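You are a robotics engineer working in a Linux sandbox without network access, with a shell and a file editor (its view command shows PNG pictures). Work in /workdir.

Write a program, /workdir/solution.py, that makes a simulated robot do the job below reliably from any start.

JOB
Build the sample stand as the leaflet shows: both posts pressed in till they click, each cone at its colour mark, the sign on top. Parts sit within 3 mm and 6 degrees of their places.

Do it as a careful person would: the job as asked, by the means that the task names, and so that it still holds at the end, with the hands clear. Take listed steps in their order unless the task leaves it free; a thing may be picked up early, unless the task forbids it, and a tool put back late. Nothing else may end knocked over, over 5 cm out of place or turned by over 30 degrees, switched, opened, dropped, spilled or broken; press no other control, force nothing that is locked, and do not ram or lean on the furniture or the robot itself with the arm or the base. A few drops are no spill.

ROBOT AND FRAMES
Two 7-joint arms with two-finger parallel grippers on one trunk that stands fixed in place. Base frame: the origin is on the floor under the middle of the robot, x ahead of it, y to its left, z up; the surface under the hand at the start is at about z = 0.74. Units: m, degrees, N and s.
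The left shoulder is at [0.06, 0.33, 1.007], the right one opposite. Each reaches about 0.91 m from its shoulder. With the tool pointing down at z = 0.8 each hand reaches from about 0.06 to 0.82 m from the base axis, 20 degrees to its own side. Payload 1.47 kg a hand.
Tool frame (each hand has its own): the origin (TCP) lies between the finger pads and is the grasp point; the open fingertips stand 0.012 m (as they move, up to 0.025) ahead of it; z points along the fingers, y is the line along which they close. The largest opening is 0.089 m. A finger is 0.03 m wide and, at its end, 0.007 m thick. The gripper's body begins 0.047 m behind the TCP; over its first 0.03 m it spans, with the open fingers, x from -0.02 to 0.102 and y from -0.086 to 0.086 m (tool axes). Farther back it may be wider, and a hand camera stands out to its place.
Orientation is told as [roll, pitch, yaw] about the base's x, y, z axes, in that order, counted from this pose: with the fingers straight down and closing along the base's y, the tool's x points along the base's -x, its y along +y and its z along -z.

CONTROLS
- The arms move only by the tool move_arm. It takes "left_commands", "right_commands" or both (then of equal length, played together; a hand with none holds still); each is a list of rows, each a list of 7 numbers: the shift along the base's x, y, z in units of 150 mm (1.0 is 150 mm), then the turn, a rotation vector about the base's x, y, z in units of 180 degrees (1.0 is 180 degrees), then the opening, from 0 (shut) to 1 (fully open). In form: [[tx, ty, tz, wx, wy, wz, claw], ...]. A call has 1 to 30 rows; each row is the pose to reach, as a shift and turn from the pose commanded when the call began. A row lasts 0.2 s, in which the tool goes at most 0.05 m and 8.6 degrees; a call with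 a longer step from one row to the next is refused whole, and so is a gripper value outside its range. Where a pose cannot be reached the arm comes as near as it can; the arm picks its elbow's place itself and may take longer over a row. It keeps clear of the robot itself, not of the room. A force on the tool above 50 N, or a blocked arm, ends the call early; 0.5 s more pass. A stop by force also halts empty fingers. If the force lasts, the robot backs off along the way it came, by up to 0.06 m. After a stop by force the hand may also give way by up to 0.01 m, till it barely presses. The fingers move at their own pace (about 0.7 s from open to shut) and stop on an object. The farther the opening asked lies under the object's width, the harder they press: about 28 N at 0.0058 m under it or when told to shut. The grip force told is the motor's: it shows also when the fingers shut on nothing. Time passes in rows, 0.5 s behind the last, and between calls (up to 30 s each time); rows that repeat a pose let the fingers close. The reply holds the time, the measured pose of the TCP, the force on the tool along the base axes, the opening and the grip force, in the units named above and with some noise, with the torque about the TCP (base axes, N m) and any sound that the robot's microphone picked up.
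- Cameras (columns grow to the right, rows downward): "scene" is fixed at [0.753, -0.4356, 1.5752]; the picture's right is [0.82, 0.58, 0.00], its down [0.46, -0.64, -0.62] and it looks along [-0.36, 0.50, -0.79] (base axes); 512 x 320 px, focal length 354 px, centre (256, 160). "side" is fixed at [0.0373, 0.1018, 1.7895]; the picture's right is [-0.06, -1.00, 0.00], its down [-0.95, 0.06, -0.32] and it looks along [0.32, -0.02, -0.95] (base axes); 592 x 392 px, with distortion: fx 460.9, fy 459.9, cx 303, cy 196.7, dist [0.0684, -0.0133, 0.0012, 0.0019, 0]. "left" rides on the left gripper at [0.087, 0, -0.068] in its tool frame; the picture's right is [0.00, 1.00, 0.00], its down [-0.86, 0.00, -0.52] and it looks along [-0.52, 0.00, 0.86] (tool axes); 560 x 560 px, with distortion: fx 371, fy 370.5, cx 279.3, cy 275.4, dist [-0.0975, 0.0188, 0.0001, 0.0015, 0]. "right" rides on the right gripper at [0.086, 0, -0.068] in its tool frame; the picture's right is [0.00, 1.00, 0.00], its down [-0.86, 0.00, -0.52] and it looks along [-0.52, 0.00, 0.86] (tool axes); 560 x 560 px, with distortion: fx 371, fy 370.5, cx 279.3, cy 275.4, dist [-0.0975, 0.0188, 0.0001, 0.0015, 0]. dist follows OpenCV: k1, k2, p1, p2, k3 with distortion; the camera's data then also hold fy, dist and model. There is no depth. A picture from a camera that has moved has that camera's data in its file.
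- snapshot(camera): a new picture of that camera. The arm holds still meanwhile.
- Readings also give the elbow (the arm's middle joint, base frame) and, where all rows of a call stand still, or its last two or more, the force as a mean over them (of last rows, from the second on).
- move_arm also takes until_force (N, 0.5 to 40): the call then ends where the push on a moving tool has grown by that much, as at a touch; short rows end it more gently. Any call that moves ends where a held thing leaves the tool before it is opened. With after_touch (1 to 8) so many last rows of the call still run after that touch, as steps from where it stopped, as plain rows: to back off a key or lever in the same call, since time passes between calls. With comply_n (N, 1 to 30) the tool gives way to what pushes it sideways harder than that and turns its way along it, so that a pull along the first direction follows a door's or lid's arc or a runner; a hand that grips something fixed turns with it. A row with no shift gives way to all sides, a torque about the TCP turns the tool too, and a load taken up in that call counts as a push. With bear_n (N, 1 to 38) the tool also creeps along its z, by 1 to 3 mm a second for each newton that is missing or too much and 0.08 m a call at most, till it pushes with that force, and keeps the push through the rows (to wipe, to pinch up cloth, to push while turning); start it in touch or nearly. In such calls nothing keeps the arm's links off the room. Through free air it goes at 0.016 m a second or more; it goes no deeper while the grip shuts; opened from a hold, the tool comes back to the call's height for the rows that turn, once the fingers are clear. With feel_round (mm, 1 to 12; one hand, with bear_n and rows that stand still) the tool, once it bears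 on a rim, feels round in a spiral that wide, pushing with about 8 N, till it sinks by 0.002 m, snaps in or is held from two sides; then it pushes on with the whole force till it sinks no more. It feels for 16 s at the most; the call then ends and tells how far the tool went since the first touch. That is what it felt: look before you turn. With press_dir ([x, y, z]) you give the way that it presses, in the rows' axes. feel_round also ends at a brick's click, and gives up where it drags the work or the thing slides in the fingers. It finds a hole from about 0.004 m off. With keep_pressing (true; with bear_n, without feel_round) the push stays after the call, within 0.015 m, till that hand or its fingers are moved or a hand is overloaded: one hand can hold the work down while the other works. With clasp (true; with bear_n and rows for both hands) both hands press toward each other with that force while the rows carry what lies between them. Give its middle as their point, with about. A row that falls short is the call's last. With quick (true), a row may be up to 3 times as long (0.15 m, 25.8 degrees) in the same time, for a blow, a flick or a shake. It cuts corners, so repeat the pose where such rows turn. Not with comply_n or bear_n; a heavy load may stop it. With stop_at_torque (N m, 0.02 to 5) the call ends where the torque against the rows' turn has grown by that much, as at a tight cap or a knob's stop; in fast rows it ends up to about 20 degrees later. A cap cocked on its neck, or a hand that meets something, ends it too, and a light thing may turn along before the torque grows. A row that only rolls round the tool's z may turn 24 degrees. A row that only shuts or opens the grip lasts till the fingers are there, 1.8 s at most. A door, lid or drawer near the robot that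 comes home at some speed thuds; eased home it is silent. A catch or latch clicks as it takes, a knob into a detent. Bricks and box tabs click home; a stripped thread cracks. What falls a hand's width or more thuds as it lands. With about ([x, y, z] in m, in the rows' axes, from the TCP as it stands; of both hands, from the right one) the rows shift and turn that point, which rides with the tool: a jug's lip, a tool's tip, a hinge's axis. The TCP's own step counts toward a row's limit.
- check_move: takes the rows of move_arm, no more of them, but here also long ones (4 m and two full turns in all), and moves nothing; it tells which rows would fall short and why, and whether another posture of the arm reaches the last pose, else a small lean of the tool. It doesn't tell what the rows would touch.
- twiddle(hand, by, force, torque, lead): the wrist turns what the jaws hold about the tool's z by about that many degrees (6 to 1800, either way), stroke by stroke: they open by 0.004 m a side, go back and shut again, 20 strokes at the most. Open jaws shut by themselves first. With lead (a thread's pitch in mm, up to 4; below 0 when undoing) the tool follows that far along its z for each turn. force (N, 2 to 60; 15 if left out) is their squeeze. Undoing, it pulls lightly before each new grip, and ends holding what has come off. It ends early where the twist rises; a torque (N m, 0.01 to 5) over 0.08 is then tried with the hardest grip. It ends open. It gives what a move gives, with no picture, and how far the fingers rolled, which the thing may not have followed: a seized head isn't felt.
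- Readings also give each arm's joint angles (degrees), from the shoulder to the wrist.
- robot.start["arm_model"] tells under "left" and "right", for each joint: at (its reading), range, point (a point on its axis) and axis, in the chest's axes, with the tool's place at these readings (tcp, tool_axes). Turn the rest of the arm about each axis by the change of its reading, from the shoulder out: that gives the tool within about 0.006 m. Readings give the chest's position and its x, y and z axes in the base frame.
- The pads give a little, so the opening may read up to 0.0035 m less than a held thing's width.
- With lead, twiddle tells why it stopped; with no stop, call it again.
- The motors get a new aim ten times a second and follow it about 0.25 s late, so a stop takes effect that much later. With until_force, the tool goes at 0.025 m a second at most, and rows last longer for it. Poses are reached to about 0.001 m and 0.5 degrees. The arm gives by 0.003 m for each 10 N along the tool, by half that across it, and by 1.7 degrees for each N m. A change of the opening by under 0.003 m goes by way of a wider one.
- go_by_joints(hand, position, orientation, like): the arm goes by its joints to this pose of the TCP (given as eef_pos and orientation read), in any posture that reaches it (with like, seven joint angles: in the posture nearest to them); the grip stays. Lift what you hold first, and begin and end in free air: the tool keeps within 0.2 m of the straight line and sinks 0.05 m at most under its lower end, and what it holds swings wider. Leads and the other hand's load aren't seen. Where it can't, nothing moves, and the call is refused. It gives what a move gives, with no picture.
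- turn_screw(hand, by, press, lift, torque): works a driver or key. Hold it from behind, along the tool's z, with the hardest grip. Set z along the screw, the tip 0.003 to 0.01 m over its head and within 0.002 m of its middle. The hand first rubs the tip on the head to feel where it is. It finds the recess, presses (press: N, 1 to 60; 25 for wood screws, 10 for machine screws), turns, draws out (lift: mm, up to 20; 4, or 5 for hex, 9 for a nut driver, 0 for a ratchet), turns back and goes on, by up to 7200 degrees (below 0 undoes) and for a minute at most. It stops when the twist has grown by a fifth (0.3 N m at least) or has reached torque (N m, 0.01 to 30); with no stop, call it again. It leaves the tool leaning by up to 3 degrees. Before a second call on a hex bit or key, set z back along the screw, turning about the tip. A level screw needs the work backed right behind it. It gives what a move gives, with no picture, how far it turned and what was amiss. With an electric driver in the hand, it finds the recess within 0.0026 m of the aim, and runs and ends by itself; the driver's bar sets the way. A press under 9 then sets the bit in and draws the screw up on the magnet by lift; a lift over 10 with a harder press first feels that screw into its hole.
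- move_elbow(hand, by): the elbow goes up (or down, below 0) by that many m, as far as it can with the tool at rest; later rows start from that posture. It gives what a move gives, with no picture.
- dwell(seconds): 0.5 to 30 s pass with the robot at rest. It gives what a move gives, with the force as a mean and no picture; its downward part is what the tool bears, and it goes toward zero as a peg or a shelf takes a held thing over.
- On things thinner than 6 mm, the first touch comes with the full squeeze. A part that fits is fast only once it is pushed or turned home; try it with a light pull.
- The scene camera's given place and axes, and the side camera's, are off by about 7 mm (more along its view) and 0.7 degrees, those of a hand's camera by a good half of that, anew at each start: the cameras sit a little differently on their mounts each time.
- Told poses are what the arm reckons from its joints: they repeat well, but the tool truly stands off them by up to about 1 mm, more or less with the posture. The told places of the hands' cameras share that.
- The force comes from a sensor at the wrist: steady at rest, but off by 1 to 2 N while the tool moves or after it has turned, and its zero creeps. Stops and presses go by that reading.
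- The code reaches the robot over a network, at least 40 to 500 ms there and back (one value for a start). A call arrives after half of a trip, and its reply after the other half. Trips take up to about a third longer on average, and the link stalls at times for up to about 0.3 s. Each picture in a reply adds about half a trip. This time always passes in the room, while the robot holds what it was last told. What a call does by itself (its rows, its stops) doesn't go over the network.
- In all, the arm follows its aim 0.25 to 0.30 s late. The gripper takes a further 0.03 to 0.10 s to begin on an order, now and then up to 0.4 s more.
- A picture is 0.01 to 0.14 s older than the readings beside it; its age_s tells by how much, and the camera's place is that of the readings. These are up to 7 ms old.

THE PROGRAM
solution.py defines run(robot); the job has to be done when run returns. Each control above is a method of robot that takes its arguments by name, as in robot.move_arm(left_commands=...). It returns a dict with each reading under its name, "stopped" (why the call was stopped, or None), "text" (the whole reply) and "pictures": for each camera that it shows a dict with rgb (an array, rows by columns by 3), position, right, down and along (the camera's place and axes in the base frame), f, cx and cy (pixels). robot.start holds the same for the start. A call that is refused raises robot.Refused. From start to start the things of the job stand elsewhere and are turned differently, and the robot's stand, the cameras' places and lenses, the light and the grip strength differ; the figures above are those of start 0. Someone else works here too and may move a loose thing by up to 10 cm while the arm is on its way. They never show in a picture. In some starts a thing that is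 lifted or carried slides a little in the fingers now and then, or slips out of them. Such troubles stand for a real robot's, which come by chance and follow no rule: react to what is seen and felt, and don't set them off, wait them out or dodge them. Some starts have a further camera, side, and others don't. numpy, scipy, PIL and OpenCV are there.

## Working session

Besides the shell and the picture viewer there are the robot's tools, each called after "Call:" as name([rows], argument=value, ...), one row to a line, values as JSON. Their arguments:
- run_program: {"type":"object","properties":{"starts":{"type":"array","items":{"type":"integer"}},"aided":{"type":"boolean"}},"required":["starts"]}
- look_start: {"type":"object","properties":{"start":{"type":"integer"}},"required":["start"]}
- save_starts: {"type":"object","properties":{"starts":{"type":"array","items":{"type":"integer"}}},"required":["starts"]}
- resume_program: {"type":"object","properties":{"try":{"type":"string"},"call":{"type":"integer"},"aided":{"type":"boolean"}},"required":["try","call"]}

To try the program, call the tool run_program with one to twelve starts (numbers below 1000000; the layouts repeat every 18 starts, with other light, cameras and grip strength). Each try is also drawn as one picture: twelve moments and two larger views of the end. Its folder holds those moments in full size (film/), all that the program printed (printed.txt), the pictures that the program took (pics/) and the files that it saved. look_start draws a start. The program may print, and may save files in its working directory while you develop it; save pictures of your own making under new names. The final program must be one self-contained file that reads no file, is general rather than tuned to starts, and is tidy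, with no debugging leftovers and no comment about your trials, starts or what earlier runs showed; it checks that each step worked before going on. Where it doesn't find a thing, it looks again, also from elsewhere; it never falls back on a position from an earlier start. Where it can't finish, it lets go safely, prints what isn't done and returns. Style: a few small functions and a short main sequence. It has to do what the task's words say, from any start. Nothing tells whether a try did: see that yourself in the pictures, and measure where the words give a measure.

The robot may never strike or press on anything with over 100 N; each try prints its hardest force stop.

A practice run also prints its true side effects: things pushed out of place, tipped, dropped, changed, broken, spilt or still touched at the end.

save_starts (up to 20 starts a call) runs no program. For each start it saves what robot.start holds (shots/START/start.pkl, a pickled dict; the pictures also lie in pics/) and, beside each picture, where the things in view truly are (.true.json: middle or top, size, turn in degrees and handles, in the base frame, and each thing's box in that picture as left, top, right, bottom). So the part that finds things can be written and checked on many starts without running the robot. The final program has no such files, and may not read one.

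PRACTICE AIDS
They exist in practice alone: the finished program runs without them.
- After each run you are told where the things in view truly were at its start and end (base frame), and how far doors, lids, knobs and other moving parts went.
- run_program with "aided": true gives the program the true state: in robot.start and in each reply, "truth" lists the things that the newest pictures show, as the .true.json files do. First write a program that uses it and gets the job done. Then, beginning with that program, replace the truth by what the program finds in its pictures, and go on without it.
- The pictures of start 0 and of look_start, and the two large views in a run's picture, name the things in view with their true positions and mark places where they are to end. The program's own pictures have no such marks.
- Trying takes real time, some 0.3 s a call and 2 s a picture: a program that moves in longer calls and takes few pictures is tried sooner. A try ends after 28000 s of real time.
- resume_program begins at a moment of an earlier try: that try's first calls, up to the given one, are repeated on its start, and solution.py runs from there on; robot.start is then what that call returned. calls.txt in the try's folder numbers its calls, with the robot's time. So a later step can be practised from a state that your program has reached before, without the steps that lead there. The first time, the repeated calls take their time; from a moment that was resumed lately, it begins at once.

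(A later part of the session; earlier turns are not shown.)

Call:
run_program(starts=[34,35,36,37,38,39,40,41,42,43,44,45])

```text
start 34: the program ran to its end; ended at 1283 s after 627 calls; force stops 0; side effects: none; picture: runs/035_start34/film.png
truly, at the start (base frame, m): white hole plate middle [0.29, 0.16, 0.768], turned -90.0 degrees; red sample cone middle [0.471, -0.322, 0.79], turned 57.0 degrees; cream sample cone middle [0.385, -0.17, 0.802], turned -90.0 degrees; green sample cone middle [0.644, -0.108, 0.761], turned 108.0 degrees; header sign middle [0.29, -0.13, 0.778], turned -90.0 degrees; wooden post middle [0.405, 0.21, 0.835], turned -90.0 degrees; wooden post middle [0.495, 0.21, 0.835], turned -90.0 degrees; slate stand base middle [0.435, 0.02, 0.762], turned -90.0 degrees; sample kit board middle [0.405, 0.02, 0.754], turned -90.0 degrees; stand leaflet middle [0.71, 0.132, 0.873], turned -87.0 degrees
truly, at the end (base frame, m): white hole plate middle [0.435, 0.019, 0.821], turned -90.0 degrees; red sample cone middle [0.435, 0.081, 0.822], turned -153.0 degrees; cream sample cone middle [0.435, 0.02, 0.822], turned -78.0 degrees; green sample cone middle [0.435, -0.043, 0.822], turned -152.0 degrees; header sign middle [0.435, 0.019, 0.933], turned 90.0 degrees; wooden post middle [0.435, 0.128, 0.84], turned -100.0 degrees; wooden post middle [0.435, -0.088, 0.84], turned -141.0 degrees; blue tape gun middle [0.399, 0.629, 0.769], turned 10.0 degrees
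DROP post 1 0.83; post 1: it slipped out of the fingers
DROP post 2 0.21; post 2: it slipped out of the fingers
cone 3: the fingers met something on their way
cone 3: it is no longer where it was
cone 3: it is no longer where it was
cone 3: it is no longer where it was
cone 3: it is no longer where it was
cone 3: it is no longer where it was
cone 3: it is no longer where it was
cone 3: the arm did not get where it was sent
cone 3: the fingers met something on their way
cone 3: the fingers met something on their way
cone 3: the fingers met something on their way
DROP cone 3 0.4; cone 3: it slipped out of the fingers
cone 1: it is no longer where it was
DROP cone 1 0.3; cone 1: it slipped out of the fingers
DROP sign 0.94; sign: it slipped out of the fingers
The stand is built.
calls 627 pictures 169 clock 1283.2 cpu 288

start 35: the program ran to its end; ended at 713 s after 331 calls; force stops 0; side effects: none; picture: runs/035_start35/film.png
truly, at the start (base frame, m): white hole plate middle [0.29, 0.16, 0.768], turned -90.0 degrees; red sample cone middle [0.465, -0.358, 0.761], turned -4.0 degrees; cream sample cone middle [0.443, -0.17, 0.802], turned -152.0 degrees; green sample cone middle [0.593, -0.208, 0.79], turned 94.0 degrees; header sign middle [0.29, -0.13, 0.778], turned -90.0 degrees; wooden post middle [0.405, 0.21, 0.835], turned -90.0 degrees; wooden post middle [0.495, 0.21, 0.835], turned -90.0 degrees; slate stand base middle [0.435, 0.02, 0.762], turned -90.0 degrees; sample kit board middle [0.405, 0.02, 0.754], turned -90.0 degrees; stand leaflet middle [0.751, 0.035, 0.873], turned -86.0 degrees
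truly, at the end (base frame, m): white hole plate middle [0.435, 0.02, 0.821], turned -90.0 degrees; red sample cone middle [0.435, 0.081, 0.822], turned 39.0 degrees; cream sample cone middle [0.435, 0.02, 0.822], turned -171.0 degrees; green sample cone middle [0.435, -0.041, 0.822], turned 92.0 degrees; header sign middle [0.434, 0.021, 0.933], turned -90.0 degrees; wooden post middle [0.434, 0.128, 0.84], turned -93.0 degrees; wooden post middle [0.435, -0.088, 0.84], turned -136.0 degrees; blue tape gun middle [0.399, 0.629, 0.769], turned 10.0 degrees
DROP hole plate 0.81; hole plate: it slipped out of the fingers
DROP cone 1 0.58; cone 1: it slipped out of the fingers
DROP sign 0.76; sign: it slipped out of the fingers
The stand is built.
calls 331 pictures 94 clock 712.8 cpu 196

start 36: the program ran to its end; ended at 1227 s after 558 calls; force stops 0; side effects: none; picture: runs/035_start36/film.png
truly, at the start (base frame, m): white hole plate middle [0.29, 0.26, 0.768], turned -90.0 degrees; red sample cone middle [0.444, -0.27, 0.761], turned -160.0 degrees; cream sample cone middle [0.415, -0.102, 0.802], turned 120.0 degrees; green sample cone middle [0.599, -0.086, 0.79], turned -110.0 degrees; header sign middle [0.279, -0.019, 0.778], turned 71.0 degrees; wooden post middle [0.405, 0.31, 0.835], turned -90.0 degrees; wooden post middle [0.495, 0.31, 0.835], turned -90.0 degrees; slate stand base middle [0.435, 0.12, 0.762], turned -90.0 degrees; sample kit board middle [0.405, 0.12, 0.754], turned -90.0 degrees; stand leaflet middle [0.724, 0.243, 0.873], turned -85.0 degrees
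truly, at the end (base frame, m): white hole plate middle [0.435, 0.12, 0.821], turned -90.0 degrees; red sample cone middle [0.436, 0.181, 0.822], turned 164.0 degrees; cream sample cone middle [0.434, 0.12, 0.822], turned 68.0 degrees; green sample cone middle [0.435, 0.059, 0.822], turned 136.0 degrees; header sign middle [0.435, 0.119, 0.933], turned -90.0 degrees; wooden post middle [0.435, 0.228, 0.84], turned -98.0 degrees; wooden post middle [0.435, 0.012, 0.84], turned 128.0 degrees; blue tape gun middle [0.399, 0.729, 0.769], turned 10.0 degrees
DROP post 1 0.95; post 1: it slipped out of the fingers
DROP hole plate 0.91; hole plate: it slipped out of the fingers
DROP cone 1 0.97; cone 1: it slipped out of the fingers
cone 2: it is no longer where it was
DROP cone 2 0.28; cone 2: it slipped out of the fingers
DROP cone 3 0.63; cone 3: it slipped out of the fingers
DROP sign 0.32; sign: it slipped out of the fingers
sign: it slipped out of the fingers
The stand is built.
calls 558 pictures 150 clock 1226.8 cpu 345

start 37: the program ran to its end; ended at 628 s after 322 calls; force stops 0; side effects: none; picture: runs/035_start37/film.png
truly, at the start (base frame, m): white hole plate middle [0.29, 0.11, 0.768], turned -90.0 degrees; red sample cone middle [0.469, -0.361, 0.79], turned -24.0 degrees; cream sample cone middle [0.406, -0.26, 0.802], turned 36.0 degrees; green sample cone middle [0.557, -0.242, 0.802], turned -5.0 degrees; header sign middle [0.29, -0.18, 0.778], turned -90.0 degrees; wooden post middle [0.405, 0.16, 0.835], turned -90.0 degrees; wooden post middle [0.495, 0.16, 0.835], turned -90.0 degrees; slate stand base middle [0.435, -0.03, 0.762], turned -90.0 degrees; sample kit board middle [0.405, -0.03, 0.754], turned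 -90.0 degrees; stand leaflet middle [0.727, 0.079, 0.873], turned -85.0 degrees
truly, at the end (base frame, m): white hole plate middle [0.435, -0.031, 0.821], turned -90.0 degrees; red sample cone middle [0.436, 0.032, 0.822], turned 62.0 degrees; cream sample cone middle [0.435, -0.031, 0.822], turned 70.0 degrees; green sample cone middle [0.435, -0.091, 0.822], turned -17.0 degrees; header sign middle [0.435, -0.03, 0.933], turned -90.0 degrees; wooden post middle [0.435, 0.078, 0.84], turned -105.0 degrees; wooden post middle [0.435, -0.138, 0.84], turned -127.0 degrees; blue tape gun middle [0.399, 0.579, 0.769], turned 10.0 degrees; address label middle [0.58, 0.715, 0.815], turned -90.0 degrees
MISS hole plate; DROP cone 1 0.81; cone 1: it slipped out of the fingers
DROP cone 2 0.3; cone 2: it slipped out of the fingers
DROP sign 0.88; sign: it slipped out of the fingers
The stand is built.
calls 322 pictures 89 clock 627.7 cpu 90

start 38: the program ran to its end; ended at 510 s after 282 calls; force stops 0; side effects: none; picture: runs/035_start38/film.png
truly, at the start (base frame, m): white hole plate middle [0.39, 0.26, 0.768], turned -90.0 degrees; red sample cone middle [0.54, -0.242, 0.79], turned 45.0 degrees; cream sample cone middle [0.468, -0.141, 0.802], turned -38.0 degrees; green sample cone middle [0.588, -0.12, 0.802], turned -153.0 degrees; header sign middle [0.39, -0.03, 0.778], turned -90.0 degrees; wooden post middle [0.505, 0.31, 0.835], turned -90.0 degrees; wooden post middle [0.595, 0.31, 0.835], turned -90.0 degrees; slate stand base middle [0.535, 0.12, 0.762], turned -90.0 degrees; sample kit board middle [0.505, 0.12, 0.754], turned -90.0 degrees
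truly, at the end (base frame, m): white hole plate middle [0.392, 0.227, 0.768], turned -90.0 degrees; red sample cone middle [0.54, -0.242, 0.79], turned 45.0 degrees; cream sample cone middle [0.468, -0.141, 0.802], turned -38.0 degrees; green sample cone middle [0.588, -0.12, 0.802], turned -153.0 degrees; header sign middle [0.39, -0.03, 0.778], turned -90.0 degrees; wooden post middle [0.534, 0.228, 0.84], turned -93.0 degrees; wooden post middle [0.535, 0.012, 0.84], turned -132.0 degrees
DROP hole plate 0.49; hole plate: it slipped out of the fingers
hole plate: the fingers did not close on it
hole plate: the fingers did not close on it
hole plate: the fingers did not close on it
hole plate: the fingers did not close on it
hole plate: the fingers did not close on it
hole plate: the fingers did not close on it
hole plate: the fingers did not close on it
hole plate: the fingers did not close on it
hole plate: the fingers did not close on it
hole plate: the fingers did not close on it
hole plate: the fingers did not close on it
Stopped: the hole plate could not be put in its place. Not in place: hole plate, cone 1, cone 2, cone 3, sign
calls 282 pictures 77 clock 509.8 cpu 59

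start 39: the program ran to its end; ended at 664 s after 329 calls; force stops 0; side effects: none; picture: runs/035_start39/film.png
truly, at the start (base frame, m): white hole plate middle [0.29, 0.21, 0.768], turned -90.0 degrees; red sample cone middle [0.473, -0.148, 0.802], turned 12.0 degrees; cream sample cone middle [0.385, -0.12, 0.802], turned -90.0 degrees; green sample cone middle [0.649, -0.121, 0.761], turned 93.0 degrees; header sign middle [0.309, -0.096, 0.778], turned 100.0 degrees; wooden post middle [0.405, 0.26, 0.835], turned -90.0 degrees; wooden post middle [0.495, 0.26, 0.835], turned -90.0 degrees; slate stand base middle [0.435, 0.07, 0.762], turned -90.0 degrees; sample kit board middle [0.405, 0.07, 0.754], turned -90.0 degrees
truly, at the end (base frame, m): white hole plate middle [0.435, 0.07, 0.821], turned -90.0 degrees; red sample cone middle [0.435, 0.131, 0.822], turned -32.0 degrees; cream sample cone middle [0.435, 0.07, 0.822], turned -122.0 degrees; green sample cone middle [0.435, 0.009, 0.822], turned -98.0 degrees; header sign middle [0.435, 0.071, 0.933], turned 90.0 degrees; wooden post middle [0.435, 0.178, 0.84], turned -110.0 degrees; wooden post middle [0.435, -0.038, 0.84], turned -111.0 degrees; blue tape gun middle [0.399, 0.679, 0.769], turned 10.0 degrees
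DROP cone 1 0.42; cone 1: it slipped out of the fingers
sign: it slipped out of the fingers
The stand is built.
calls 329 pictures 90 clock 663.5 cpu 93

start 40: the program ran to its end; ended at 768 s after 390 calls; force stops 0; side effects: none; picture: runs/035_start40/film.png
truly, at the start (base frame, m): white hole plate middle [0.29, 0.21, 0.768], turned -90.0 degrees; red sample cone middle [0.445, -0.195, 0.802], turned -90.0 degrees; cream sample cone middle [0.385, -0.12, 0.802], turned -90.0 degrees; green sample cone middle [0.522, -0.162, 0.802], turned 94.0 degrees; header sign middle [0.29, -0.08, 0.778], turned -90.0 degrees; wooden post middle [0.405, 0.26, 0.835], turned -90.0 degrees; wooden post middle [0.495, 0.26, 0.835], turned -90.0 degrees; slate stand base middle [0.435, 0.07, 0.762], turned -90.0 degrees; sample kit board middle [0.405, 0.07, 0.754], turned -90.0 degrees; stand leaflet middle [0.717, 0.137, 0.873], turned -95.0 degrees
truly, at the end (base frame, m): white hole plate middle [0.434, 0.07, 0.821], turned -90.0 degrees; red sample cone middle [0.435, 0.131, 0.822], turned 14.0 degrees; cream sample cone middle [0.593, -0.005, 0.765], turned 6.0 degrees; green sample cone middle [0.522, -0.162, 0.802], turned 94.0 degrees; header sign middle [0.29, -0.08, 0.778], turned -90.0 degrees; wooden post middle [0.435, 0.178, 0.84], turned -103.0 degrees; wooden post middle [0.435, -0.038, 0.84], turned 95.0 degrees; blue tape gun middle [0.399, 0.679, 0.769], turned 10.0 degrees
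DROP post 1 0.54; post 1: it slipped out of the fingers
DROP hole plate 0.22; hole plate: it slipped out of the fingers
MISS hole plate; DROP cone 2 0.78; cone 2: it slipped out of the fingers
cone 2: the fingers met something on their way
cone 2: the fingers met something on their way
cone 2: the fingers met something on their way
cone 2: the fingers met something on their way
cone 2: the fingers met something on their way
cone 2: the fingers met something on their way
cone 2: the fingers met something on their way
cone 2: the fingers met something on their way
cone 2: the fingers met something on their way
Stopped: the cone 2 could not be put in its place. Not in place: cone 2, cone 3, sign
calls 390 pictures 104 clock 768.2 cpu 158

start 41: the program ran to its end; ended at 900 s after 431 calls; force stops 0; side effects: none; picture: runs/035_start41/film.png
truly, at the start (base frame, m): white hole plate middle [0.29, 0.11, 0.768], turned -90.0 degrees; red sample cone middle [0.463, -0.254, 0.802], turned 32.0 degrees; cream sample cone middle [0.385, -0.22, 0.802], turned -90.0 degrees; green sample cone middle [0.553, -0.233, 0.802], turned -75.0 degrees; header sign middle [0.29, -0.18, 0.778], turned -90.0 degrees; wooden post middle [0.405, 0.16, 0.835], turned -90.0 degrees; wooden post middle [0.495, 0.16, 0.835], turned -90.0 degrees; slate stand base middle [0.435, -0.03, 0.762], turned -90.0 degrees; sample kit board middle [0.405, -0.03, 0.754], turned -90.0 degrees
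truly, at the end (base frame, m): white hole plate middle [0.436, -0.031, 0.821], turned -90.0 degrees; red sample cone middle [0.435, 0.031, 0.822], turned 162.0 degrees; cream sample cone middle [0.436, -0.03, 0.822], turned 102.0 degrees; green sample cone middle [0.435, -0.092, 0.822], turned -77.0 degrees; header sign middle [0.436, -0.03, 0.933], turned -90.0 degrees; wooden post middle [0.435, 0.078, 0.84], turned -109.0 degrees; wooden post middle [0.435, -0.138, 0.84], turned -125.0 degrees; blue tape gun middle [0.399, 0.579, 0.769], turned 10.0 degrees; address label middle [0.58, 0.715, 0.815], turned -90.0 degrees
DROP hole plate 0.4; hole plate: it slipped out of the fingers
hole plate: it does not lie properly in the fingers
hole plate: it does not lie properly in the fingers
hole plate: it does not lie properly in the fingers
hole plate: it does not lie properly in the fingers
hole plate: it does not lie properly in the fingers
hole plate: it does not lie properly in the fingers
hole plate: it does not lie properly in the fingers
DROP cone 2 0.77; cone 2: it slipped out of the fingers
cone 2: the fingers did not close on it
DROP cone 3 0.25; cone 3: it slipped out of the fingers
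DROP sign 0.62; sign: it slipped out of the fingers
The stand is built.
calls 431 pictures 122 clock 899.5 cpu 105

start 42: the program ran to its end; ended at 553 s after 299 calls; force stops 0; side effects: none; picture: runs/035_start42/film.png
truly, at the start (base frame, m): white hole plate middle [0.39, 0.16, 0.768], turned -90.0 degrees; red sample cone middle [0.531, -0.316, 0.79], turned 110.0 degrees; cream sample cone middle [0.434, -0.21, 0.802], turned 88.0 degrees; green sample cone middle [0.629, -0.12, 0.802], turned 51.0 degrees; header sign middle [0.353, -0.12, 0.778], turned -102.0 degrees; wooden post middle [0.505, 0.21, 0.835], turned -90.0 degrees; wooden post middle [0.595, 0.21, 0.835], turned -90.0 degrees; slate stand base middle [0.535, 0.02, 0.762], turned -90.0 degrees; sample kit board middle [0.505, 0.02, 0.754], turned -90.0 degrees
truly, at the end (base frame, m): white hole plate middle [0.535, 0.02, 0.821], turned -90.0 degrees; red sample cone middle [0.535, 0.083, 0.822], turned 43.0 degrees; cream sample cone middle [0.535, 0.02, 0.822], turned 115.0 degrees; green sample cone middle [0.537, -0.042, 0.823], turned 15.0 degrees; header sign middle [0.535, 0.021, 0.933], turned -90.0 degrees; wooden post middle [0.535, 0.128, 0.84], turned -105.0 degrees; wooden post middle [0.535, -0.088, 0.84], turned -125.0 degrees; blue tape gun middle [0.499, 0.629, 0.769], turned 10.0 degrees
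MISS post 1; MISS post 2; DROP hole plate 0.25; hole plate: it slipped out of the fingers
DROP cone 1 0.57; cone 1: it slipped out of the fingers
DROP cone 3 0.92; cone 3: it slipped out of the fingers
DROP sign 0.46; sign: it slipped out of the fingers
The stand is built.
calls 299 pictures 84 clock 553.4 cpu 76

start 43: the program ran to its end; ended at 828 s after 426 calls; force stops 0; side effects: st plate was dropped, not set down; st sign was dropped, not set down; picture: runs/035_start43/film.png
truly, at the start (base frame, m): white hole plate middle [0.29, 0.16, 0.768], turned -90.0 degrees; red sample cone middle [0.474, -0.329, 0.79], turned -110.0 degrees; cream sample cone middle [0.44, -0.175, 0.802], turned -56.0 degrees; green sample cone middle [0.545, -0.209, 0.802], turned -55.0 degrees; header sign middle [0.29, -0.13, 0.778], turned -90.0 degrees; wooden post middle [0.405, 0.21, 0.835], turned -90.0 degrees; wooden post middle [0.495, 0.21, 0.835], turned -90.0 degrees; slate stand base middle [0.435, 0.02, 0.762], turned -90.0 degrees; sample kit board middle [0.405, 0.02, 0.754], turned -90.0 degrees; stand leaflet middle [0.774, 0.029, 0.873], turned -90.0 degrees
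truly, at the end (base frame, m): white hole plate middle [0.435, 0.02, 0.821], turned -90.0 degrees; red sample cone middle [0.435, 0.083, 0.822], turned 45.0 degrees; cream sample cone middle [0.436, 0.022, 0.822], turned -75.0 degrees; green sample cone middle [0.435, -0.041, 0.822], turned -107.0 degrees; header sign middle [0.435, 0.021, 0.933], turned -90.0 degrees; wooden post middle [0.435, 0.128, 0.84], turned -93.0 degrees; wooden post middle [0.435, -0.088, 0.84], turned 134.0 degrees; blue tape gun middle [0.399, 0.629, 0.769], turned 10.0 degrees
DROP post 1 0.46; post 1: it slipped out of the fingers
DROP hole plate 0.82; hole plate: it slipped out of the fingers
MISS hole plate; DROP cone 1 0.66; cone 1: it slipped out of the fingers
DROP cone 2 0.24; cone 2: it slipped out of the fingers
DROP cone 3 0.82; cone 3: it slipped out of the fingers
DROP sign 0.81; sign: it slipped out of the fingers
MISS sign; The stand is built.
calls 426 pictures 113 clock 828.3 cpu 180

start 44: the program ran to its end; ended at 907 s after 287 calls; force stops 0; side effects: none; picture: runs/035_start44/film.png
truly, at the start (base frame, m): white hole plate middle [0.29, 0.11, 0.768], turned -90.0 degrees; red sample cone middle [0.478, -0.326, 0.802], turned 117.0 degrees; cream sample cone middle [0.385, -0.22, 0.802], turned -90.0 degrees; green sample cone middle [0.567, -0.23, 0.802], turned 143.0 degrees; header sign middle [0.304, -0.193, 0.778], turned -95.0 degrees; wooden post middle [0.405, 0.16, 0.835], turned -90.0 degrees; wooden post middle [0.495, 0.16, 0.835], turned -90.0 degrees; slate stand base middle [0.435, -0.03, 0.762], turned -90.0 degrees; sample kit board middle [0.405, -0.03, 0.754], turned -90.0 degrees; stand leaflet middle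 [0.755, -0.109, 0.873], turned -92.0 degrees
truly, at the end (base frame, m): white hole plate middle [0.436, -0.03, 0.821], turned -90.0 degrees; red sample cone middle [0.435, 0.031, 0.822], turned -45.0 degrees; cream sample cone middle [0.435, -0.03, 0.822], turned -74.0 degrees; green sample cone middle [0.618, -0.241, 0.779], turned 119.0 degrees; header sign middle [0.304, -0.193, 0.778], turned -95.0 degrees; wooden post middle [0.435, 0.078, 0.84], turned -92.0 degrees; wooden post middle [0.435, -0.138, 0.84], turned -120.0 degrees; blue tape gun middle [0.399, 0.579, 0.769], turned 10.0 degrees; address label middle [0.58, 0.715, 0.815], turned -90.0 degrees
MISS post 1; DROP post 2 0.84; post 2: it caught on its way in
DROP hole plate 0.37; hole plate: it slipped out of the fingers
DROP cone 2 0.66; cone 2: it slipped out of the fingers
DROP cone 3 0.3; cone 3: it slipped out of the fingers
Stopped: the cone 3 is nowhere to be seen. Not in place: cone 3, sign
calls 287 pictures 77 clock 907.0 cpu 497

start 45: the program ran to its end; ended at 1205 s after 424 calls; force stops 0; side effects: st red is still touched; picture: runs/035_start45/film.png
truly, at the start (base frame, m): white hole plate middle [0.29, 0.06, 0.768], turned -90.0 degrees; red sample cone middle [0.5, -0.456, 0.761], turned -163.0 degrees; cream sample cone middle [0.344, -0.283, 0.802], turned -71.0 degrees; green sample cone middle [0.546, -0.264, 0.802], turned -121.0 degrees; header sign middle [0.29, -0.23, 0.778], turned -90.0 degrees; wooden post middle [0.405, 0.11, 0.835], turned -90.0 degrees; wooden post middle [0.495, 0.11, 0.835], turned -90.0 degrees; slate stand base middle [0.435, -0.08, 0.762], turned -90.0 degrees; sample kit board middle [0.405, -0.08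, 0.754], turned -90.0 degrees; stand leaflet middle [0.733, -0.07, 0.873], turned -95.0 degrees
truly, at the end (base frame, m): white hole plate middle [0.435, -0.079, 0.821], turned -90.0 degrees; red sample cone middle [0.177, -0.018, 0.751], turned -12.0 degrees; cream sample cone middle [0.344, -0.283, 0.802], turned -71.0 degrees; green sample cone middle [0.546, -0.264, 0.802], turned -121.0 degrees; header sign middle [0.29, -0.23, 0.778], turned -90.0 degrees; wooden post middle [0.435, 0.028, 0.84], turned -105.0 degrees; wooden post middle [0.435, -0.188, 0.84], turned 42.0 degrees; blue tape gun middle [0.399, 0.529, 0.769], turned 10.0 degrees
DROP post 1 0.54; post 1: it slipped out of the fingers
MISS post 2; DROP hole plate 0.42; hole plate: it slipped out of the fingers
DROP cone 1 0.83; cone 1: it slipped out of the fingers
cone 1: the fingers met something on their way
cone 1: the fingers met something on their way
cone 1: the fingers met something on their way
cone 1: the fingers met something on their way
cone 1: the fingers met something on their way
cone 1: the fingers met something on their way
cone 1: the fingers met something on their way
cone 1: the fingers met something on their way
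cone 1: the fingers met something on their way
Stopped: the cone 1 could not be put in its place. Not in place: cone 1, cone 2, cone 3, sign
calls 424 pictures 131 clock 1205.0 cpu 490
```

```bash
cd /workdir && cat src/a_geometry.py src/b_vision.py
```

```text
"""Builds the sample stand: posts into the base, then the hole plate, the cones and the sign.

Every part is found by fitting its known shape to the edges in the hand cameras' pictures.
Poses are 4 x 4 matrices; lengths are in m and angles in degrees.
"""
from collections import namedtuple
from contextlib import suppress
from copy import copy
from functools import lru_cache
from itertools import cycle, product

import cv2
import numpy as np
from scipy.optimize import least_squares
from scipy.spatial.transform import Rotation

inv, norm = np.linalg.inv, np.linalg.norm

TABLE = 0.740
BOARD = TABLE + 0.012
FULL_OPENING = 0.0888


class Trouble(Exception):
    """A step that did not work out."""


# ---------------------------------------------------------------- poses

def pose(shift=(0, 0, 0), turn=(0, 0, 0)):
    """A pose from a shift and a rotation vector."""
    result = np.eye(4)
    result[:3, :3] = cv2.Rodrigues(np.radians(np.asarray(turn, float)))[0]
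    result[:3, 3] = shift
    return result


def yawed(angle):
    return pose(turn=(0, 0, angle))


def turn_of(frame):
    return Rotation.from_matrix(frame[:3, :3]).as_rotvec(degrees=True)


def apply(frame, points):
    return np.asarray(points) @ frame[:3, :3].T + frame[:3, 3]


def nudged(frame, step):
    """The frame shifted by step[:3] and turned about its origin by step[3:], in the outer axes."""
    result = pose(turn=step[3:]) @ frame
    result[:3, 3] = frame[:3, 3] + step[:3]
    return result


def raised(frame, height):
    return pose((0, 0, height)) @ frame


def backed(tool, distance):
    return tool @ pose((0, 0, -distance))


def apart(frame, other):
    return norm((frame - other)[:3, 3])


def unit(vectors):
    return vectors / np.maximum(norm(vectors, axis=-1, keepdims=True), 1e-12)


def lean_of(direction):
    """The shortest turn from straight up to this direction, as a rotation vector."""
    return unit(np.cross((0, 0, 1), direction)) * np.degrees(np.arccos(np.clip(direction[2], -1, 1)))


def spun(frame, angles):
    """The frame turned about the upright through its origin by each of these angles."""
    return [nudged(frame, (0, 0, 0, 0, 0, angle)) for angle in angles]


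def levelled(frame):
    """The frame set upright if it is nearly so."""
    lean = lean_of(frame[:3, 2])
    return nudged(frame, np.r_[0, 0, 0, -lean]) if norm(lean) < 3 else frame


def grid(reach, count, axes=np.eye(3)[:2]):
    return np.array(list(product(np.linspace(-reach, reach, count), repeat=len(axes)))) @ axes


DOWN = pose(turn=(0, 180, 0))


# ---------------------------------------------------------------- shapes

def rectangle(x, y, z):
    return np.array([(x[0], y[0], z), (x[1], y[0], z), (x[1], y[1], z), (x[0], y[1], z)], float)


def circle(radius, z, x=0.0, sides=32):
    angles = np.linspace(0, 2 * np.pi, sides, endpoint=False)
    return np.c_[x + radius * np.cos(angles), radius * np.sin(angles), np.full(sides, z)]


def block(length, width, low, high):
    return [rectangle((-length / 2, length / 2), (-width / 2, width / 2), z) for z in (low, high)]


class Shape:
    """Convex solids, each a stack of level polygons; outlines that lie on their top faces; strokes that always show."""

    def __init__(self, solids, outlines=(), strokes=(), spacing=0.002):
        self.planes, lines, up = [], [], np.array([0, 0, 1.0])
        for rings in solids:
            count = len(rings[0])
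            sides = [unit(np.cross(np.roll(low, -1, 0) - low, high - low)) for low, high in zip(rings, rings[1:])]
            normals = np.vstack([*sides, -up, up])
            self.planes.append((normals, (np.vstack(rings) @ normals.T).max(0)))
            faces = [np.tile(-up, (count, 1)), *sides, np.tile(up, (count, 1))]
            for k, ring in enumerate(rings):
                lines += zip(ring, np.roll(ring, -1, 0), faces[k], faces[k + 1], [k in (0, len(sides))] * count)
            for low, high, side in zip(rings, rings[1:], sides):
                lines += zip(low, high, side, np.roll(side, 1, 0), [count == 4] * count)
        for ring in outlines:
            lines += [(a, b, up, up, True) for a, b in zip(ring, np.roll(ring, -1, 0))]
        for stroke in strokes:
            lines += [(a, b, up, -up, True) for a, b in zip(stroke, stroke[1:])]
        samples = []
        for a, b, *faces in lines:
            count = max(1, round(norm(b - a) / spacing))
            samples += [(a + (b - a) * (k + 0.5) / count, b - a, *faces) for k in range(count)]
        self.points, tangents, *faces, self.sharp = map(np.array, zip(*samples))
        self.tangents = unit(tangents)
        self.faces = [(normals, np.sum(normals * self.points, 1)) for normals in faces]
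        self.long_axis = np.ptp(self.points, axis=0).argmax()
        self.lengthwise = abs(self.tangents[:, self.long_axis]) > 0.99
        cores = [np.linspace(rings[0].mean(0), rings[-1].mean(0), 7)[1:-1] for rings in solids]
        self.cloud = np.vstack([self.points[np.unique(np.rint(self.points / 0.006), axis=0, return_index=True)[1]], *cores])

    def distance(self, points):
        """How far the points lie outside the shape, at least; below zero inside."""
        return np.min([(points @ normals.T - offsets).max(-1) for normals, offsets in self.planes], 0)

    def hides(self, points, eye, margin=-0.0004):
        """Which of the points the shape hides from the eye."""
        hidden = np.zeros(len(points), bool)
        for normals, offsets in self.planes:
            rate = (eye - points) @ normals.T + 1e-12
            crossing = (offsets + margin - points @ normals.T) / rate
            hidden |= np.where(rate < 0, crossing, 0).max(1) < np.where(rate > 0, crossing, 1).min(1)
        return hidden

    def edges(self, eye, count):
        """The numbers of about so many points on the edges that the eye sees."""
        front_a, front_b = (normals @ eye > offsets for normals, offsets in self.faces)
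        shown = np.flatnonzero((front_a != front_b) | (front_a & self.sharp))
        shown = shown[::max(1, len(shown) // count)]
        return shown[~self.hides(self.points[shown], eye)] if len(self.planes) > 1 else shown


Body = namedtuple("Body", "shape pose")


def lowest(body):
    return apply(body.pose, body.shape.cloud)[:, 2].min()


def clearance(body, others, enough=0.03):
    """About how far a body is from the nearest of the others; below zero where they overlap."""
    own, least = apply(body.pose, body.shape.cloud), enough
    for other in others:
        theirs = apply(other.pose, other.shape.cloud)
        for points, solid, corners in ((own, other, theirs), (theirs, body, own)):
            near = points[np.all((points > corners.min(0) - enough) & (points < corners.max(0) + enough), 1)]
            least = solid.shape.distance(apply(inv(solid.pose), near)).min(initial=least)
    return least


def post_solids(x=0.0, z=0.0):
    """Peg, collar, shaft and pin, from their radii and heights."""
    return [[circle(radius, z + height, x, 24) for radius, height in profile] for profile in (
        ((0.0048, -0.0815), (0.006, -0.0785), (0.006, -0.0675)),
        ((0.011, -0.0675), (0.011, -0.0225)),
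        ((0.0065, -0.0225), (0.0065, 0.0655), (0.0053, 0.0675)),
        ((0.0037, 0.0675), (0.0037, 0.0785), (0.0025, 0.0815)))]


POST_PLACES, CONE_PLACES = (0.108, -0.108), (-0.062, 0, 0.062)  # along the base
POST_LEVEL, PLATE_LEVEL, CONE_LEVEL, SIGN_LEVEL = 0.0775, 0.059, 0.060, 0.171  # over the middle of the base
SLAB = block(0.256, 0.080, -0.01, 0.01)
MARKS = [rectangle((x - 0.0195, x + 0.0195), (-0.036, -0.026), 0.01) for x in CONE_PLACES]
BASE = Shape([SLAB], MARKS + [circle(0.0063, 0.01, x) for x in POST_PLACES])
POST = Shape(post_solids())
HOLES = [circle(0.023, 0.004, x) for x in CONE_PLACES]
PLATE = Shape([block(0.248, 0.058, -0.004, 0.004)], HOLES + [circle(0.007, 0.004, x) for x in POST_PLACES])
FRAME = [SLAB] + [solid for x in POST_PLACES for solid in post_solids(x, POST_LEVEL)[1:]]
BASE_WITH_POSTS = Shape(FRAME, MARKS)
BASE_WITH_PLATE = Shape(FRAME + [block(0.248, 0.058, PLATE_LEVEL - 0.004, PLATE_LEVEL + 0.004)],
                        MARKS + [hole + (0, 0, PLATE_LEVEL) for hole in HOLES])
CONE = Shape([(circle(0.0163, -0.05, sides=64), circle(0.0275, 0.05, sides=64))], [circle(0.0263, 0.05, sides=64)])
SIGN = Shape([block(0.248, 0.022, -0.026, -0.014), block(0.180, 0.0043, -0.014, 0.026)],
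             [circle(0.004, -0.014, x, 16) for x in POST_PLACES])
LEAFLET = Shape([(rectangle((-0.21, 0.21), (-0.0965, 0.0965), -0.1325), rectangle((-0.21, 0.21), (0.064, 0.066), 0.1325))],
                spacing=0.005)
# the edges of the open fingertips that the hand's camera sees
FINGERTIPS = Shape([], strokes=[np.array(stroke) * (1, side, 1) for side in (1, -1) for stroke in (
    [(-0.0146, 0.0444, -0.012), (-0.0146, 0.0444, 0.008)], [(-0.012, 0.0444, 0.0103), (0.012, 0.0444, 0.0103)],
    [(0.0136, 0.0464, 0.0115), (0.0136, 0.0514, 0.0115)], [(0.0136, 0.0528, 0.0105), (0.0136, 0.0528, 0.002)])], spacing=0.0007)


def finger_length(opening):
    """How far the fingertips stand ahead of the TCP; they move ahead as they close."""
    return np.sqrt(0.055 ** 2 - (opening / 2 - 0.009) ** 2) - 0.030


def finger_solids(opening):
    """The fingers and their links, in the tool's axes."""
    tip, knuckle = finger_length(opening), -0.034 - 0.38 * opening
    finger = (tip - 0.04, 0.015), (tip - 0.009, 0.0135), (tip, 0.007)  # where along it a finger is how thick
    links = (knuckle - 0.02, 0.056 - opening / 2), (knuckle, 0.056 - 0.13 * opening), (tip - 0.036, 0.02)
    return [[rectangle((-0.015, 0.015), sorted((side * opening / 2, side * (opening / 2 + thick))), z) for z, thick in profile]
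            for side in (-1, 1) for profile in (finger, links)]


@lru_cache(maxsize=None)
def hand_shape(millimetres):
    """The fingers at this opening, with the gripper's body, the camera and the wrist."""
    body = [rectangle(x, (-0.053, 0.053), z) for x, z in (((-0.04, 0.04), -0.19), ((-0.021, 0.031), -0.047))]
    fittings = [[rectangle(x, (-0.02, 0.02), z) for z in levels]
                for x, levels in (((0.02, 0.11), (-0.12, -0.06)), ((-0.058, 0), (-0.12, -0.078)))]
    wrist = [circle(0.07, z, sides=12) for z in (-0.32, -0.185)]
    return Shape(finger_solids(millimetres / 1000) + [body, *fittings, wrist], spacing=0.004)


def hand(tool, opening):
    return Body(hand_shape(round(opening * 1000)), tool)


# ---------------------------------------------------------------- seeing

Sighting = namedtuple("Sighting", "pose share views")  # share of the edges borne out; how many whole views they make
UNMOVED = (0.0015, 0.0015, 0.0007, 0.2, 0.2, 0.5)  # how far a pose may be off: shift and turn
RESTING = (0.006, 0.006, 0.004, 1, 1, 3)
FALLEN = (0.006, 0.006, 0.006, 5, 5, 5)


class Picture:
    """A hand camera's picture, with the camera's pose and the hand's own outline."""

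    def __init__(self, data, tool, opening, mount):
        self.rgb = cv2.GaussianBlur(np.asarray(data["rgb"], np.float32), (0, 0), 0.8)
        self.focal = np.array([data["f"], data.get("fy", data["f"])])
        self.centre = np.array([data["cx"], data["cy"]])
        self.lens = data.get("dist", np.zeros(5))
        self.tool, self.camera = tool, tool @ mount
        self.fingers = Body(Shape(finger_solids(opening), spacing=0.05), tool)
        self.maps, self.explained = {}, np.zeros(self.rgb.shape[:2], np.uint8)

    def without(self, bodies):
        """This picture for a search that leaves out the outlines of these bodies and the leaflet's drawings."""
        rest = copy(self)
        rest.maps, rest.explained = {}, np.zeros_like(self.explained)
        for body in bodies:
            pixels = np.int32(self.outline(body.shape, body.pose, 2000)[1].clip(-4000, 4000))
            for pixel in pixels.tolist():
                cv2.circle(rest.explained, pixel, 2, 1, -1)
            if body.shape is LEAFLET and len(pixels):
                cv2.fillConvexPoly(rest.explained, cv2.convexHull(pixels), 1)
        return rest

    def project(self, points):
        """Pixels of points that are given in the camera's axes."""
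        depth = np.maximum(points[..., 2], 1e-3)
        x, y = points[..., 0] / depth, points[..., 1] / depth
        k1, k2, p1, p2, _ = self.lens
        r2 = np.minimum(x * x + y * y, 2)
        radial = 1 + r2 * (k1 + k2 * r2)
        bent = np.stack([x * radial + 2 * p1 * x * y + p2 * (r2 + 2 * x * x),
                         y * radial + 2 * p2 * x * y + p1 * (r2 + 2 * y * y)], -1)
        return bent * self.focal + self.centre

    def pixels(self, points):
        return self.project(apply(inv(self.camera), points))

    def shows(self, points, screens=()):
        """Which points lie in the picture and not behind the fingers or one of the screening bodies."""
        pixels = self.pixels(points)
        shown = np.all((pixels > 3) & (pixels < np.array(self.rgb.shape[1::-1]) - 4), 1)
        for body, margin in [(self.fingers, 0.002)] + [(screen, 0.0005) for screen in screens]:
            own = inv(body.pose)
            shown[shown] = ~body.shape.hides(apply(own, points[shown]), apply(own, self.camera[:3, 3]), margin)
        return shown

    def colours(self, pixels):
        places = np.float32(pixels).reshape(len(pixels), -1, 2)
        found = cv2.remap(self.rgb, places, None, cv2.INTER_LINEAR, borderMode=cv2.BORDER_REPLICATE)
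        return found.reshape(*pixels.shape[:-1], 3)

    def outline(self, shape, frame, count=400):
        """The numbers of a shape's edge points that face the camera, their pixels and the edges' normals there."""
        seen = inv(self.camera) @ frame
        shown = shape.edges(inv(seen)[:3, 3], count)
        pixels = self.project(apply(seen, shape.points[shown]))
        along = unit(self.project(apply(seen, shape.points[shown] + 1e-4 * shape.tangents[shown])) - pixels)
        return shown, pixels, along[:, ::-1] * (1, -1)

    def nearness(self, blur):
        """For 8 directions, how near each pixel is to an edge across that direction, less the clutter around."""
        if blur not in self.maps:
            tone = 60 * np.sqrt(self.rgb + 10)
            dx, dy = cv2.Sobel(tone, -1, 1, 0), cv2.Sobel(tone, -1, 0, 1)
            edges = cv2.Canny(np.int16(dx), np.int16(dy), 40, 80, L2gradient=True) > 255 * self.explained
            doubled = np.sum((dx + 1j * dy) ** 2, 2)
            maps = []
            for k in range(8):
                aligned = edges & (abs(np.angle(doubled * np.exp(-1j * k * np.pi / 4))) < 0.65)
                near = np.exp(-(cv2.distanceTransform(np.uint8(~aligned), cv2.DIST_L2, 3).clip(0, 50) / blur) ** 2)
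                maps.append(np.pad(near - 0.6 * cv2.blur(near, (51, 51)), 1))
            self.maps[blur] = np.array(maps)
        return self.maps[blur]

    def scores(self, shape, frame, shifts, blur):
        """For each shift of the frame, how well the shape's edges lie on the picture's, and the share in view."""
        maps = self.nearness(blur)
        shown, _, normals = self.outline(shape, frame, 100)
        if not len(shown):
            return np.zeros((2, len(shifts)))
        some = np.linspace(0, len(shown) - 1, 80).astype(int)
        directions = np.rint(np.arctan2(normals[some, 1], normals[some, 0]) * 8 / np.pi).astype(int) % 8
        seen = apply(inv(self.camera) @ frame, shape.points[shown[some]]) + (shifts @ self.camera[:3, :3])[:, None]
        pixels = np.rint(self.project(seen) + 1).astype(int).clip(0, np.array(maps.shape[:0:-1]) - 1)
        found = maps[directions, pixels[..., 1], pixels[..., 0]]
        return found.mean(1), (found != 0).mean(1)

    def match(self, shape, frame, reach, screens=()):
        """For each edge point in view: its number, the picture's clearest edge within reach, its normal and strength."""
        outline = self.outline(shape, frame)
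        in_view = self.shows(apply(frame, shape.points[outline[0]]), screens)
        shown, pixels, normals = (column[in_view] for column in outline)
        if not len(shown):
            return shown, pixels, normals, np.zeros(0)
        offsets = np.arange(-reach - 1.5, reach + 1.6, 0.5)
        lines = pixels[:, None] + offsets[:, None] * normals[:, None]
        along = normals[:, None, ::-1] * (1, -1)
        strips = np.array([self.colours(lines + k * along) for k in (-1, 0, 1)])
        left, middle, right = strips / (2 * np.sqrt(strips.mean((0, 2), keepdims=True) + 10))
        profile = (left + middle + right) / 3
        slope = norm(profile[:, 2:] - profile[:, :-2], axis=2)
        skew = norm(right - left, axis=2)[:, 2:-2] / 2
        before, peak, after = slope[:, :-2], slope[:, 1:-1], slope[:, 2:]
        clear = (peak >= before) & (peak > after) & (peak > 0.12) & (skew < 0.5 * peak)
        worth = clear * np.sqrt(peak) * np.exp(-(offsets[2:-2] / reach) ** 2)
        best = (np.arange(len(shown)), worth.argmax(1))
        fine = 0.25 * (before - after)[best] / np.minimum((before - 2 * peak + after)[best], -1e-6)
        found = pixels + (offsets[2:-2][best[1]] + fine.clip(-0.25, 0.25))[:, None] * normals
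        return shown, found, normals, clear[best] * np.minimum(1, peak[best] / 0.4)


def align(pictures, shape, frame, spread, screens, pivot, reaches):
    """Moves the shape onto the pictures' edges; gives its pose, and which edge points show and are borne out."""
    spread, unknown, own = np.asarray(spread, float), np.zeros(6), inv(pivot) @ frame

    def moved(guess):
        return pivot @ pose(*np.split(guess * spread, 2)) @ own

    def misfit(guess):
        return np.concatenate([np.sum((picture.pixels(apply(moved(guess), shape.points[shown])) - found) * normals, 1)
                               for picture, (shown, found, normals, _) in zip(pictures, matches)])

    for reach in reaches:
        matches = [picture.match(shape, moved(unknown), reach, screens) for picture in pictures]
        strength = np.concatenate([match[3] for match in matches])
        weight = strength * min(1, 50 * len(pictures) / (strength.sum() + 1))  # neighbouring points err together
        for _ in range(3):
            errors = misfit(unknown)
            slopes = np.transpose([(misfit(unknown + step) - errors) / 1e-3 for step in 1e-3 * np.eye(6)])
            weighted = slopes.T * weight / (1 + (errors / (0.25 * reach)) ** 2) ** 2
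            unknown -= np.linalg.solve(weighted @ slopes + np.eye(6), weighted @ errors + unknown)
    return moved(unknown), np.concatenate([match[0] for match in matches]), strength * (abs(misfit(unknown)) < 1.2)


def fit(pictures, shape, frame, spread=RESTING, screens=(), pivot=None):
    """The shape's best pose very near this frame; the spread of its shift and turn is given in the pivot's axes."""
    pivot = pose(frame[:3, 3]) if pivot is None else pivot
    frame, shown, borne = align(pictures, shape, frame, spread, screens, pivot, (6, 4, 3, 2, 2))
    if len(pictures) > 1:  # each picture may be off by a little of its own
        singly = [align([picture], shape, frame, [0.0002] * 3 + [0.01] * 3, screens, pivot, (3, 2))[1:] for picture in pictures]
        shown, borne = map(np.concatenate, zip(*singly))
    lengthwise = shape.lengthwise[shown]
    share = np.sqrt(np.prod([(borne[edges].sum() + 3) / (edges.sum() + 5) for edges in (lengthwise, ~lengthwise)]))
    return Sighting(frame, share, len(shown) / np.mean([len(picture.outline(shape, frame)[0]) + 1 for picture in pictures]))


def search(pictures, shape, frames, shifts, blur, keep):
    """The few best and unlike poses, with their scores, that the frames give with these shifts."""
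    ranked, best = [], []
    for frame in frames:
        score, in_view = np.sum([picture.scores(shape, frame, shifts, blur) for picture in pictures], 0)
        score /= np.sqrt(np.maximum(in_view, 0.7))
        ranked.append((score.max(), pose(shifts[score.argmax()]) @ frame))
    for score, frame in sorted(ranked, key=lambda entry: -entry[0]):
        if len(best) < keep and all(apart(frame, other) > 0.012 or norm(frame - other) > 0.4 for _, other in best):
            best.append((score, frame))
    return best


def sweep(pictures, shape, rests, levels, screens, keep):
    """Rough poses of a shape that rests anywhere in view, in one of these ways and at about one of these levels."""
    cells = np.array(list(product(np.arange(0.2, 0.85, 0.08), np.arange(-0.64, 0.65, 0.08), levels)))
    cells = [cell for cell in cells if any(norm(cell - picture.camera[:3, 3]) < 0.6
                                           and picture.shows(cell + grid(0.04, 2), screens).any() for picture in pictures)]
    rough = search(pictures, shape, [pose(cell) @ rest for cell in cells for rest in rests], grid(0.036, 10), 6, 2 * keep)
    return [frame for _, frame in rough if any(picture.shows(frame[None, :3, 3], screens).any() for picture in pictures)][:keep]


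def find_standing(pictures, shape, rests, screens):
    """Sightings of a shape that stands anywhere on the table or on the board."""
    shifts = np.vstack([grid(0.008, 7) + (0, 0, height) for height in (-0.008, 0.004)])
    likely = [search(pictures, shape, spun(frame, np.arange(-4.5, 5, 1.5)), shifts, 2.5, 1)[0]
              for frame in sweep(pictures, shape, rests, [TABLE + 0.008], screens, 40)]
    return [fit(pictures, shape, frame, RESTING, screens) for _, frame in sorted(likely, key=lambda entry: -entry[0])[:8]]


def settle(pictures, shape, frame, eye):
    """From a pose that looks about right from the eye, climbs to the score and pose that suit all the pictures best."""
    ray = unit(frame[:3, 3] - eye)
    for step, blur in ((12, 6), (8, 4), (4, 3), (2, 2.5)):
        shifts = (np.linspace(-3, 3, 13)[:, None, None] * ray + grid(0.6, 3)).reshape(-1, 3) * step / 1000
        length = frame[:3, shape.long_axis]
        for axis in (unit(np.cross(length, ray)), length, 0.3 * ray):
            frames = [nudged(frame, np.r_[0, 0, 0, k * step * axis]) for k in (0, -1, 1, -2, 2)]
            score, frame = search(pictures, shape, frames, shifts, blur, 1)[0]
    return score, frame


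def find_fallen(pictures, shape, rests, screens):
    """Sightings of a shape that lies anywhere, also aslant or on other things."""
    plain = [picture.without(screens) for picture in pictures]
    likely = [settle(plain, shape, frame, some[-1].camera[:3, 3]) for some in (plain, plain[-1:], plain[-2:-1])
              for frame in sweep(some, shape, rests, TABLE + np.arange(0.01, 0.18, 0.04), screens, 20)]
    return [fit(pictures, shape, frame, FALLEN, screens) for _, frame in sorted(likely, key=lambda entry: -entry[0])[:12]]


def track(pictures, shape, frame, screens=(), spread=UNMOVED):
    """The shape's pose within about a centimetre of this frame; moved or tipped only if that fits clearly better."""
    _, nearby = search(pictures, shape, spun(frame, (0, -2, 2, -4, 4)), grid(0.012, 17), 3, 1)[0]
    here, there = fit(pictures, shape, frame, spread, screens), fit(pictures, shape, nearby, RESTING, screens)
    best = there if there.share > here.share + 0.05 else here
    aslant, *_ = align(pictures, shape, best.pose, FALLEN, screens, pose(best.pose[:3, 3]), (16, 12, 8))
    tipped = fit(pictures, shape, aslant, FALLEN, screens)
    return tipped if tipped.share > max(0.6, best.share + 0.2) else best


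def track_held(picture, shape, frame, rock):
    """The best pose near this frame of a shape between the pads, where it may have slid, swung or rocked by so much."""
    tool, sideways, twist = picture.tool, 0.0005 + rock * 0.0003, 0.4 + rock / 2
    spread = (0.004, sideways, 0.004, twist, 3, twist)
    swung = [tool @ pose(turn=(tilt, swing, 0)) @ inv(tool) @ frame
             for tilt in np.arange(-rock, rock + 1, 2.5) for swing in range(-30, 31, 2)]
    slid = search([picture], shape, swung, grid(0.021, 15, tool[:3, ::2].T[:2]), 8, 5)
    here = fit([picture], shape, frame, (0.0015, sideways, 0.001, 0.5, 1, 0.5), pivot=tool)
    others = []
    for start in [frame] + [start for _, start in slid]:
        for reaches in ((24, 16, 12, 8), (12, 8)):
            start = align([picture], shape, start, spread, (), tool, reaches)[0]
        others.append(fit([picture], shape, start, spread, pivot=tool))
    return max(here, *others, key=lambda other: other.share - 5 * apart(other.pose, frame) - 0.05 * (other is not here))


def find_fingertips(pictures):
    """Where the open fingertips seem to be in the first picture; in the mean of all, they alone stay sharp."""
    mean = copy(pictures[0])
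    mean.rgb, mean.maps = np.mean([picture.rgb for picture in pictures], 0), {}
    mean.fingers = Body(FINGERTIPS, mean.tool)
    _, frame = search([mean], FINGERTIPS, [mean.tool], grid(0.015, 21, np.eye(3)), 4, 1)[0]
    for _ in range(3):
        frame, share, views = fit([mean], FINGERTIPS, frame, (0.004, 0.004, 0.004, 1, 1, 1))
    return Sighting(frame, share, views)


def calibrate(pictures, sightings):
    """From the fingertips and sightings of the base from several sides: the camera's offset, and the base's pose."""
    spread = np.array([[0.005] * 3 + [0.5] * 3, [0.02, 0.02, 0.002, 0.1, 0.1, 3]] + [[0.0005] * 3 + [0.05] * 3] * len(pictures))
    start = raised(levelled(sightings[0].pose), BOARD + 0.01 - sightings[0].pose[2, 3])
    points = [BASE.cloud[picture.shows(apply(sighting.pose, BASE.cloud))][::8] for picture, sighting in zip(pictures, sightings)]
    seen = [picture.pixels(apply(sighting.pose, some)) for picture, sighting, some in zip(pictures, sightings, points)]
    first, tips = pictures[0], find_fingertips(pictures)

    def misfit(guess):
        offset, base, *slips = guess.reshape(-1, 6) * spread
        back = inv(pose(offset[:3], offset[3:]))
        errors = [picture.project(apply(back @ inv(nudged(picture.camera, slip)) @ nudged(start, base), some)) - pixels
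                  for picture, slip, some, pixels in zip(pictures, slips, points, seen)]
        if tips.share > 0.75:
            errors.append(first.project(apply(back @ inv(first.camera) @ first.tool, FINGERTIPS.cloud))
                          - first.pixels(apply(tips.pose, FINGERTIPS.cloud)))
        return np.r_[guess, np.concatenate(errors).ravel()]

    offset, base, *_ = least_squares(misfit, np.zeros(spread.size), loss="soft_l1", f_scale=2).x.reshape(-1, 6) * spread
    return pose(offset[:3], offset[3:]), nudged(start, base)


def tint(pictures, points, normals, screens=()):
    """The hue of a surface, from green (below zero) to red; None if too little of it faces the cameras."""
    colours = []
    for picture in pictures:
        facing = np.sum(unit(picture.camera[:3, 3] - points) * normals, 1) > 0.15
        shown = points[facing & picture.shows(points, screens)]
        colours += list(picture.colours(picture.pixels(shown))) if len(shown) else []
    return np.median([np.log((red + 5) / (green + 5)) for red, green, _ in colours]) if len(colours) >= 10 else None
```

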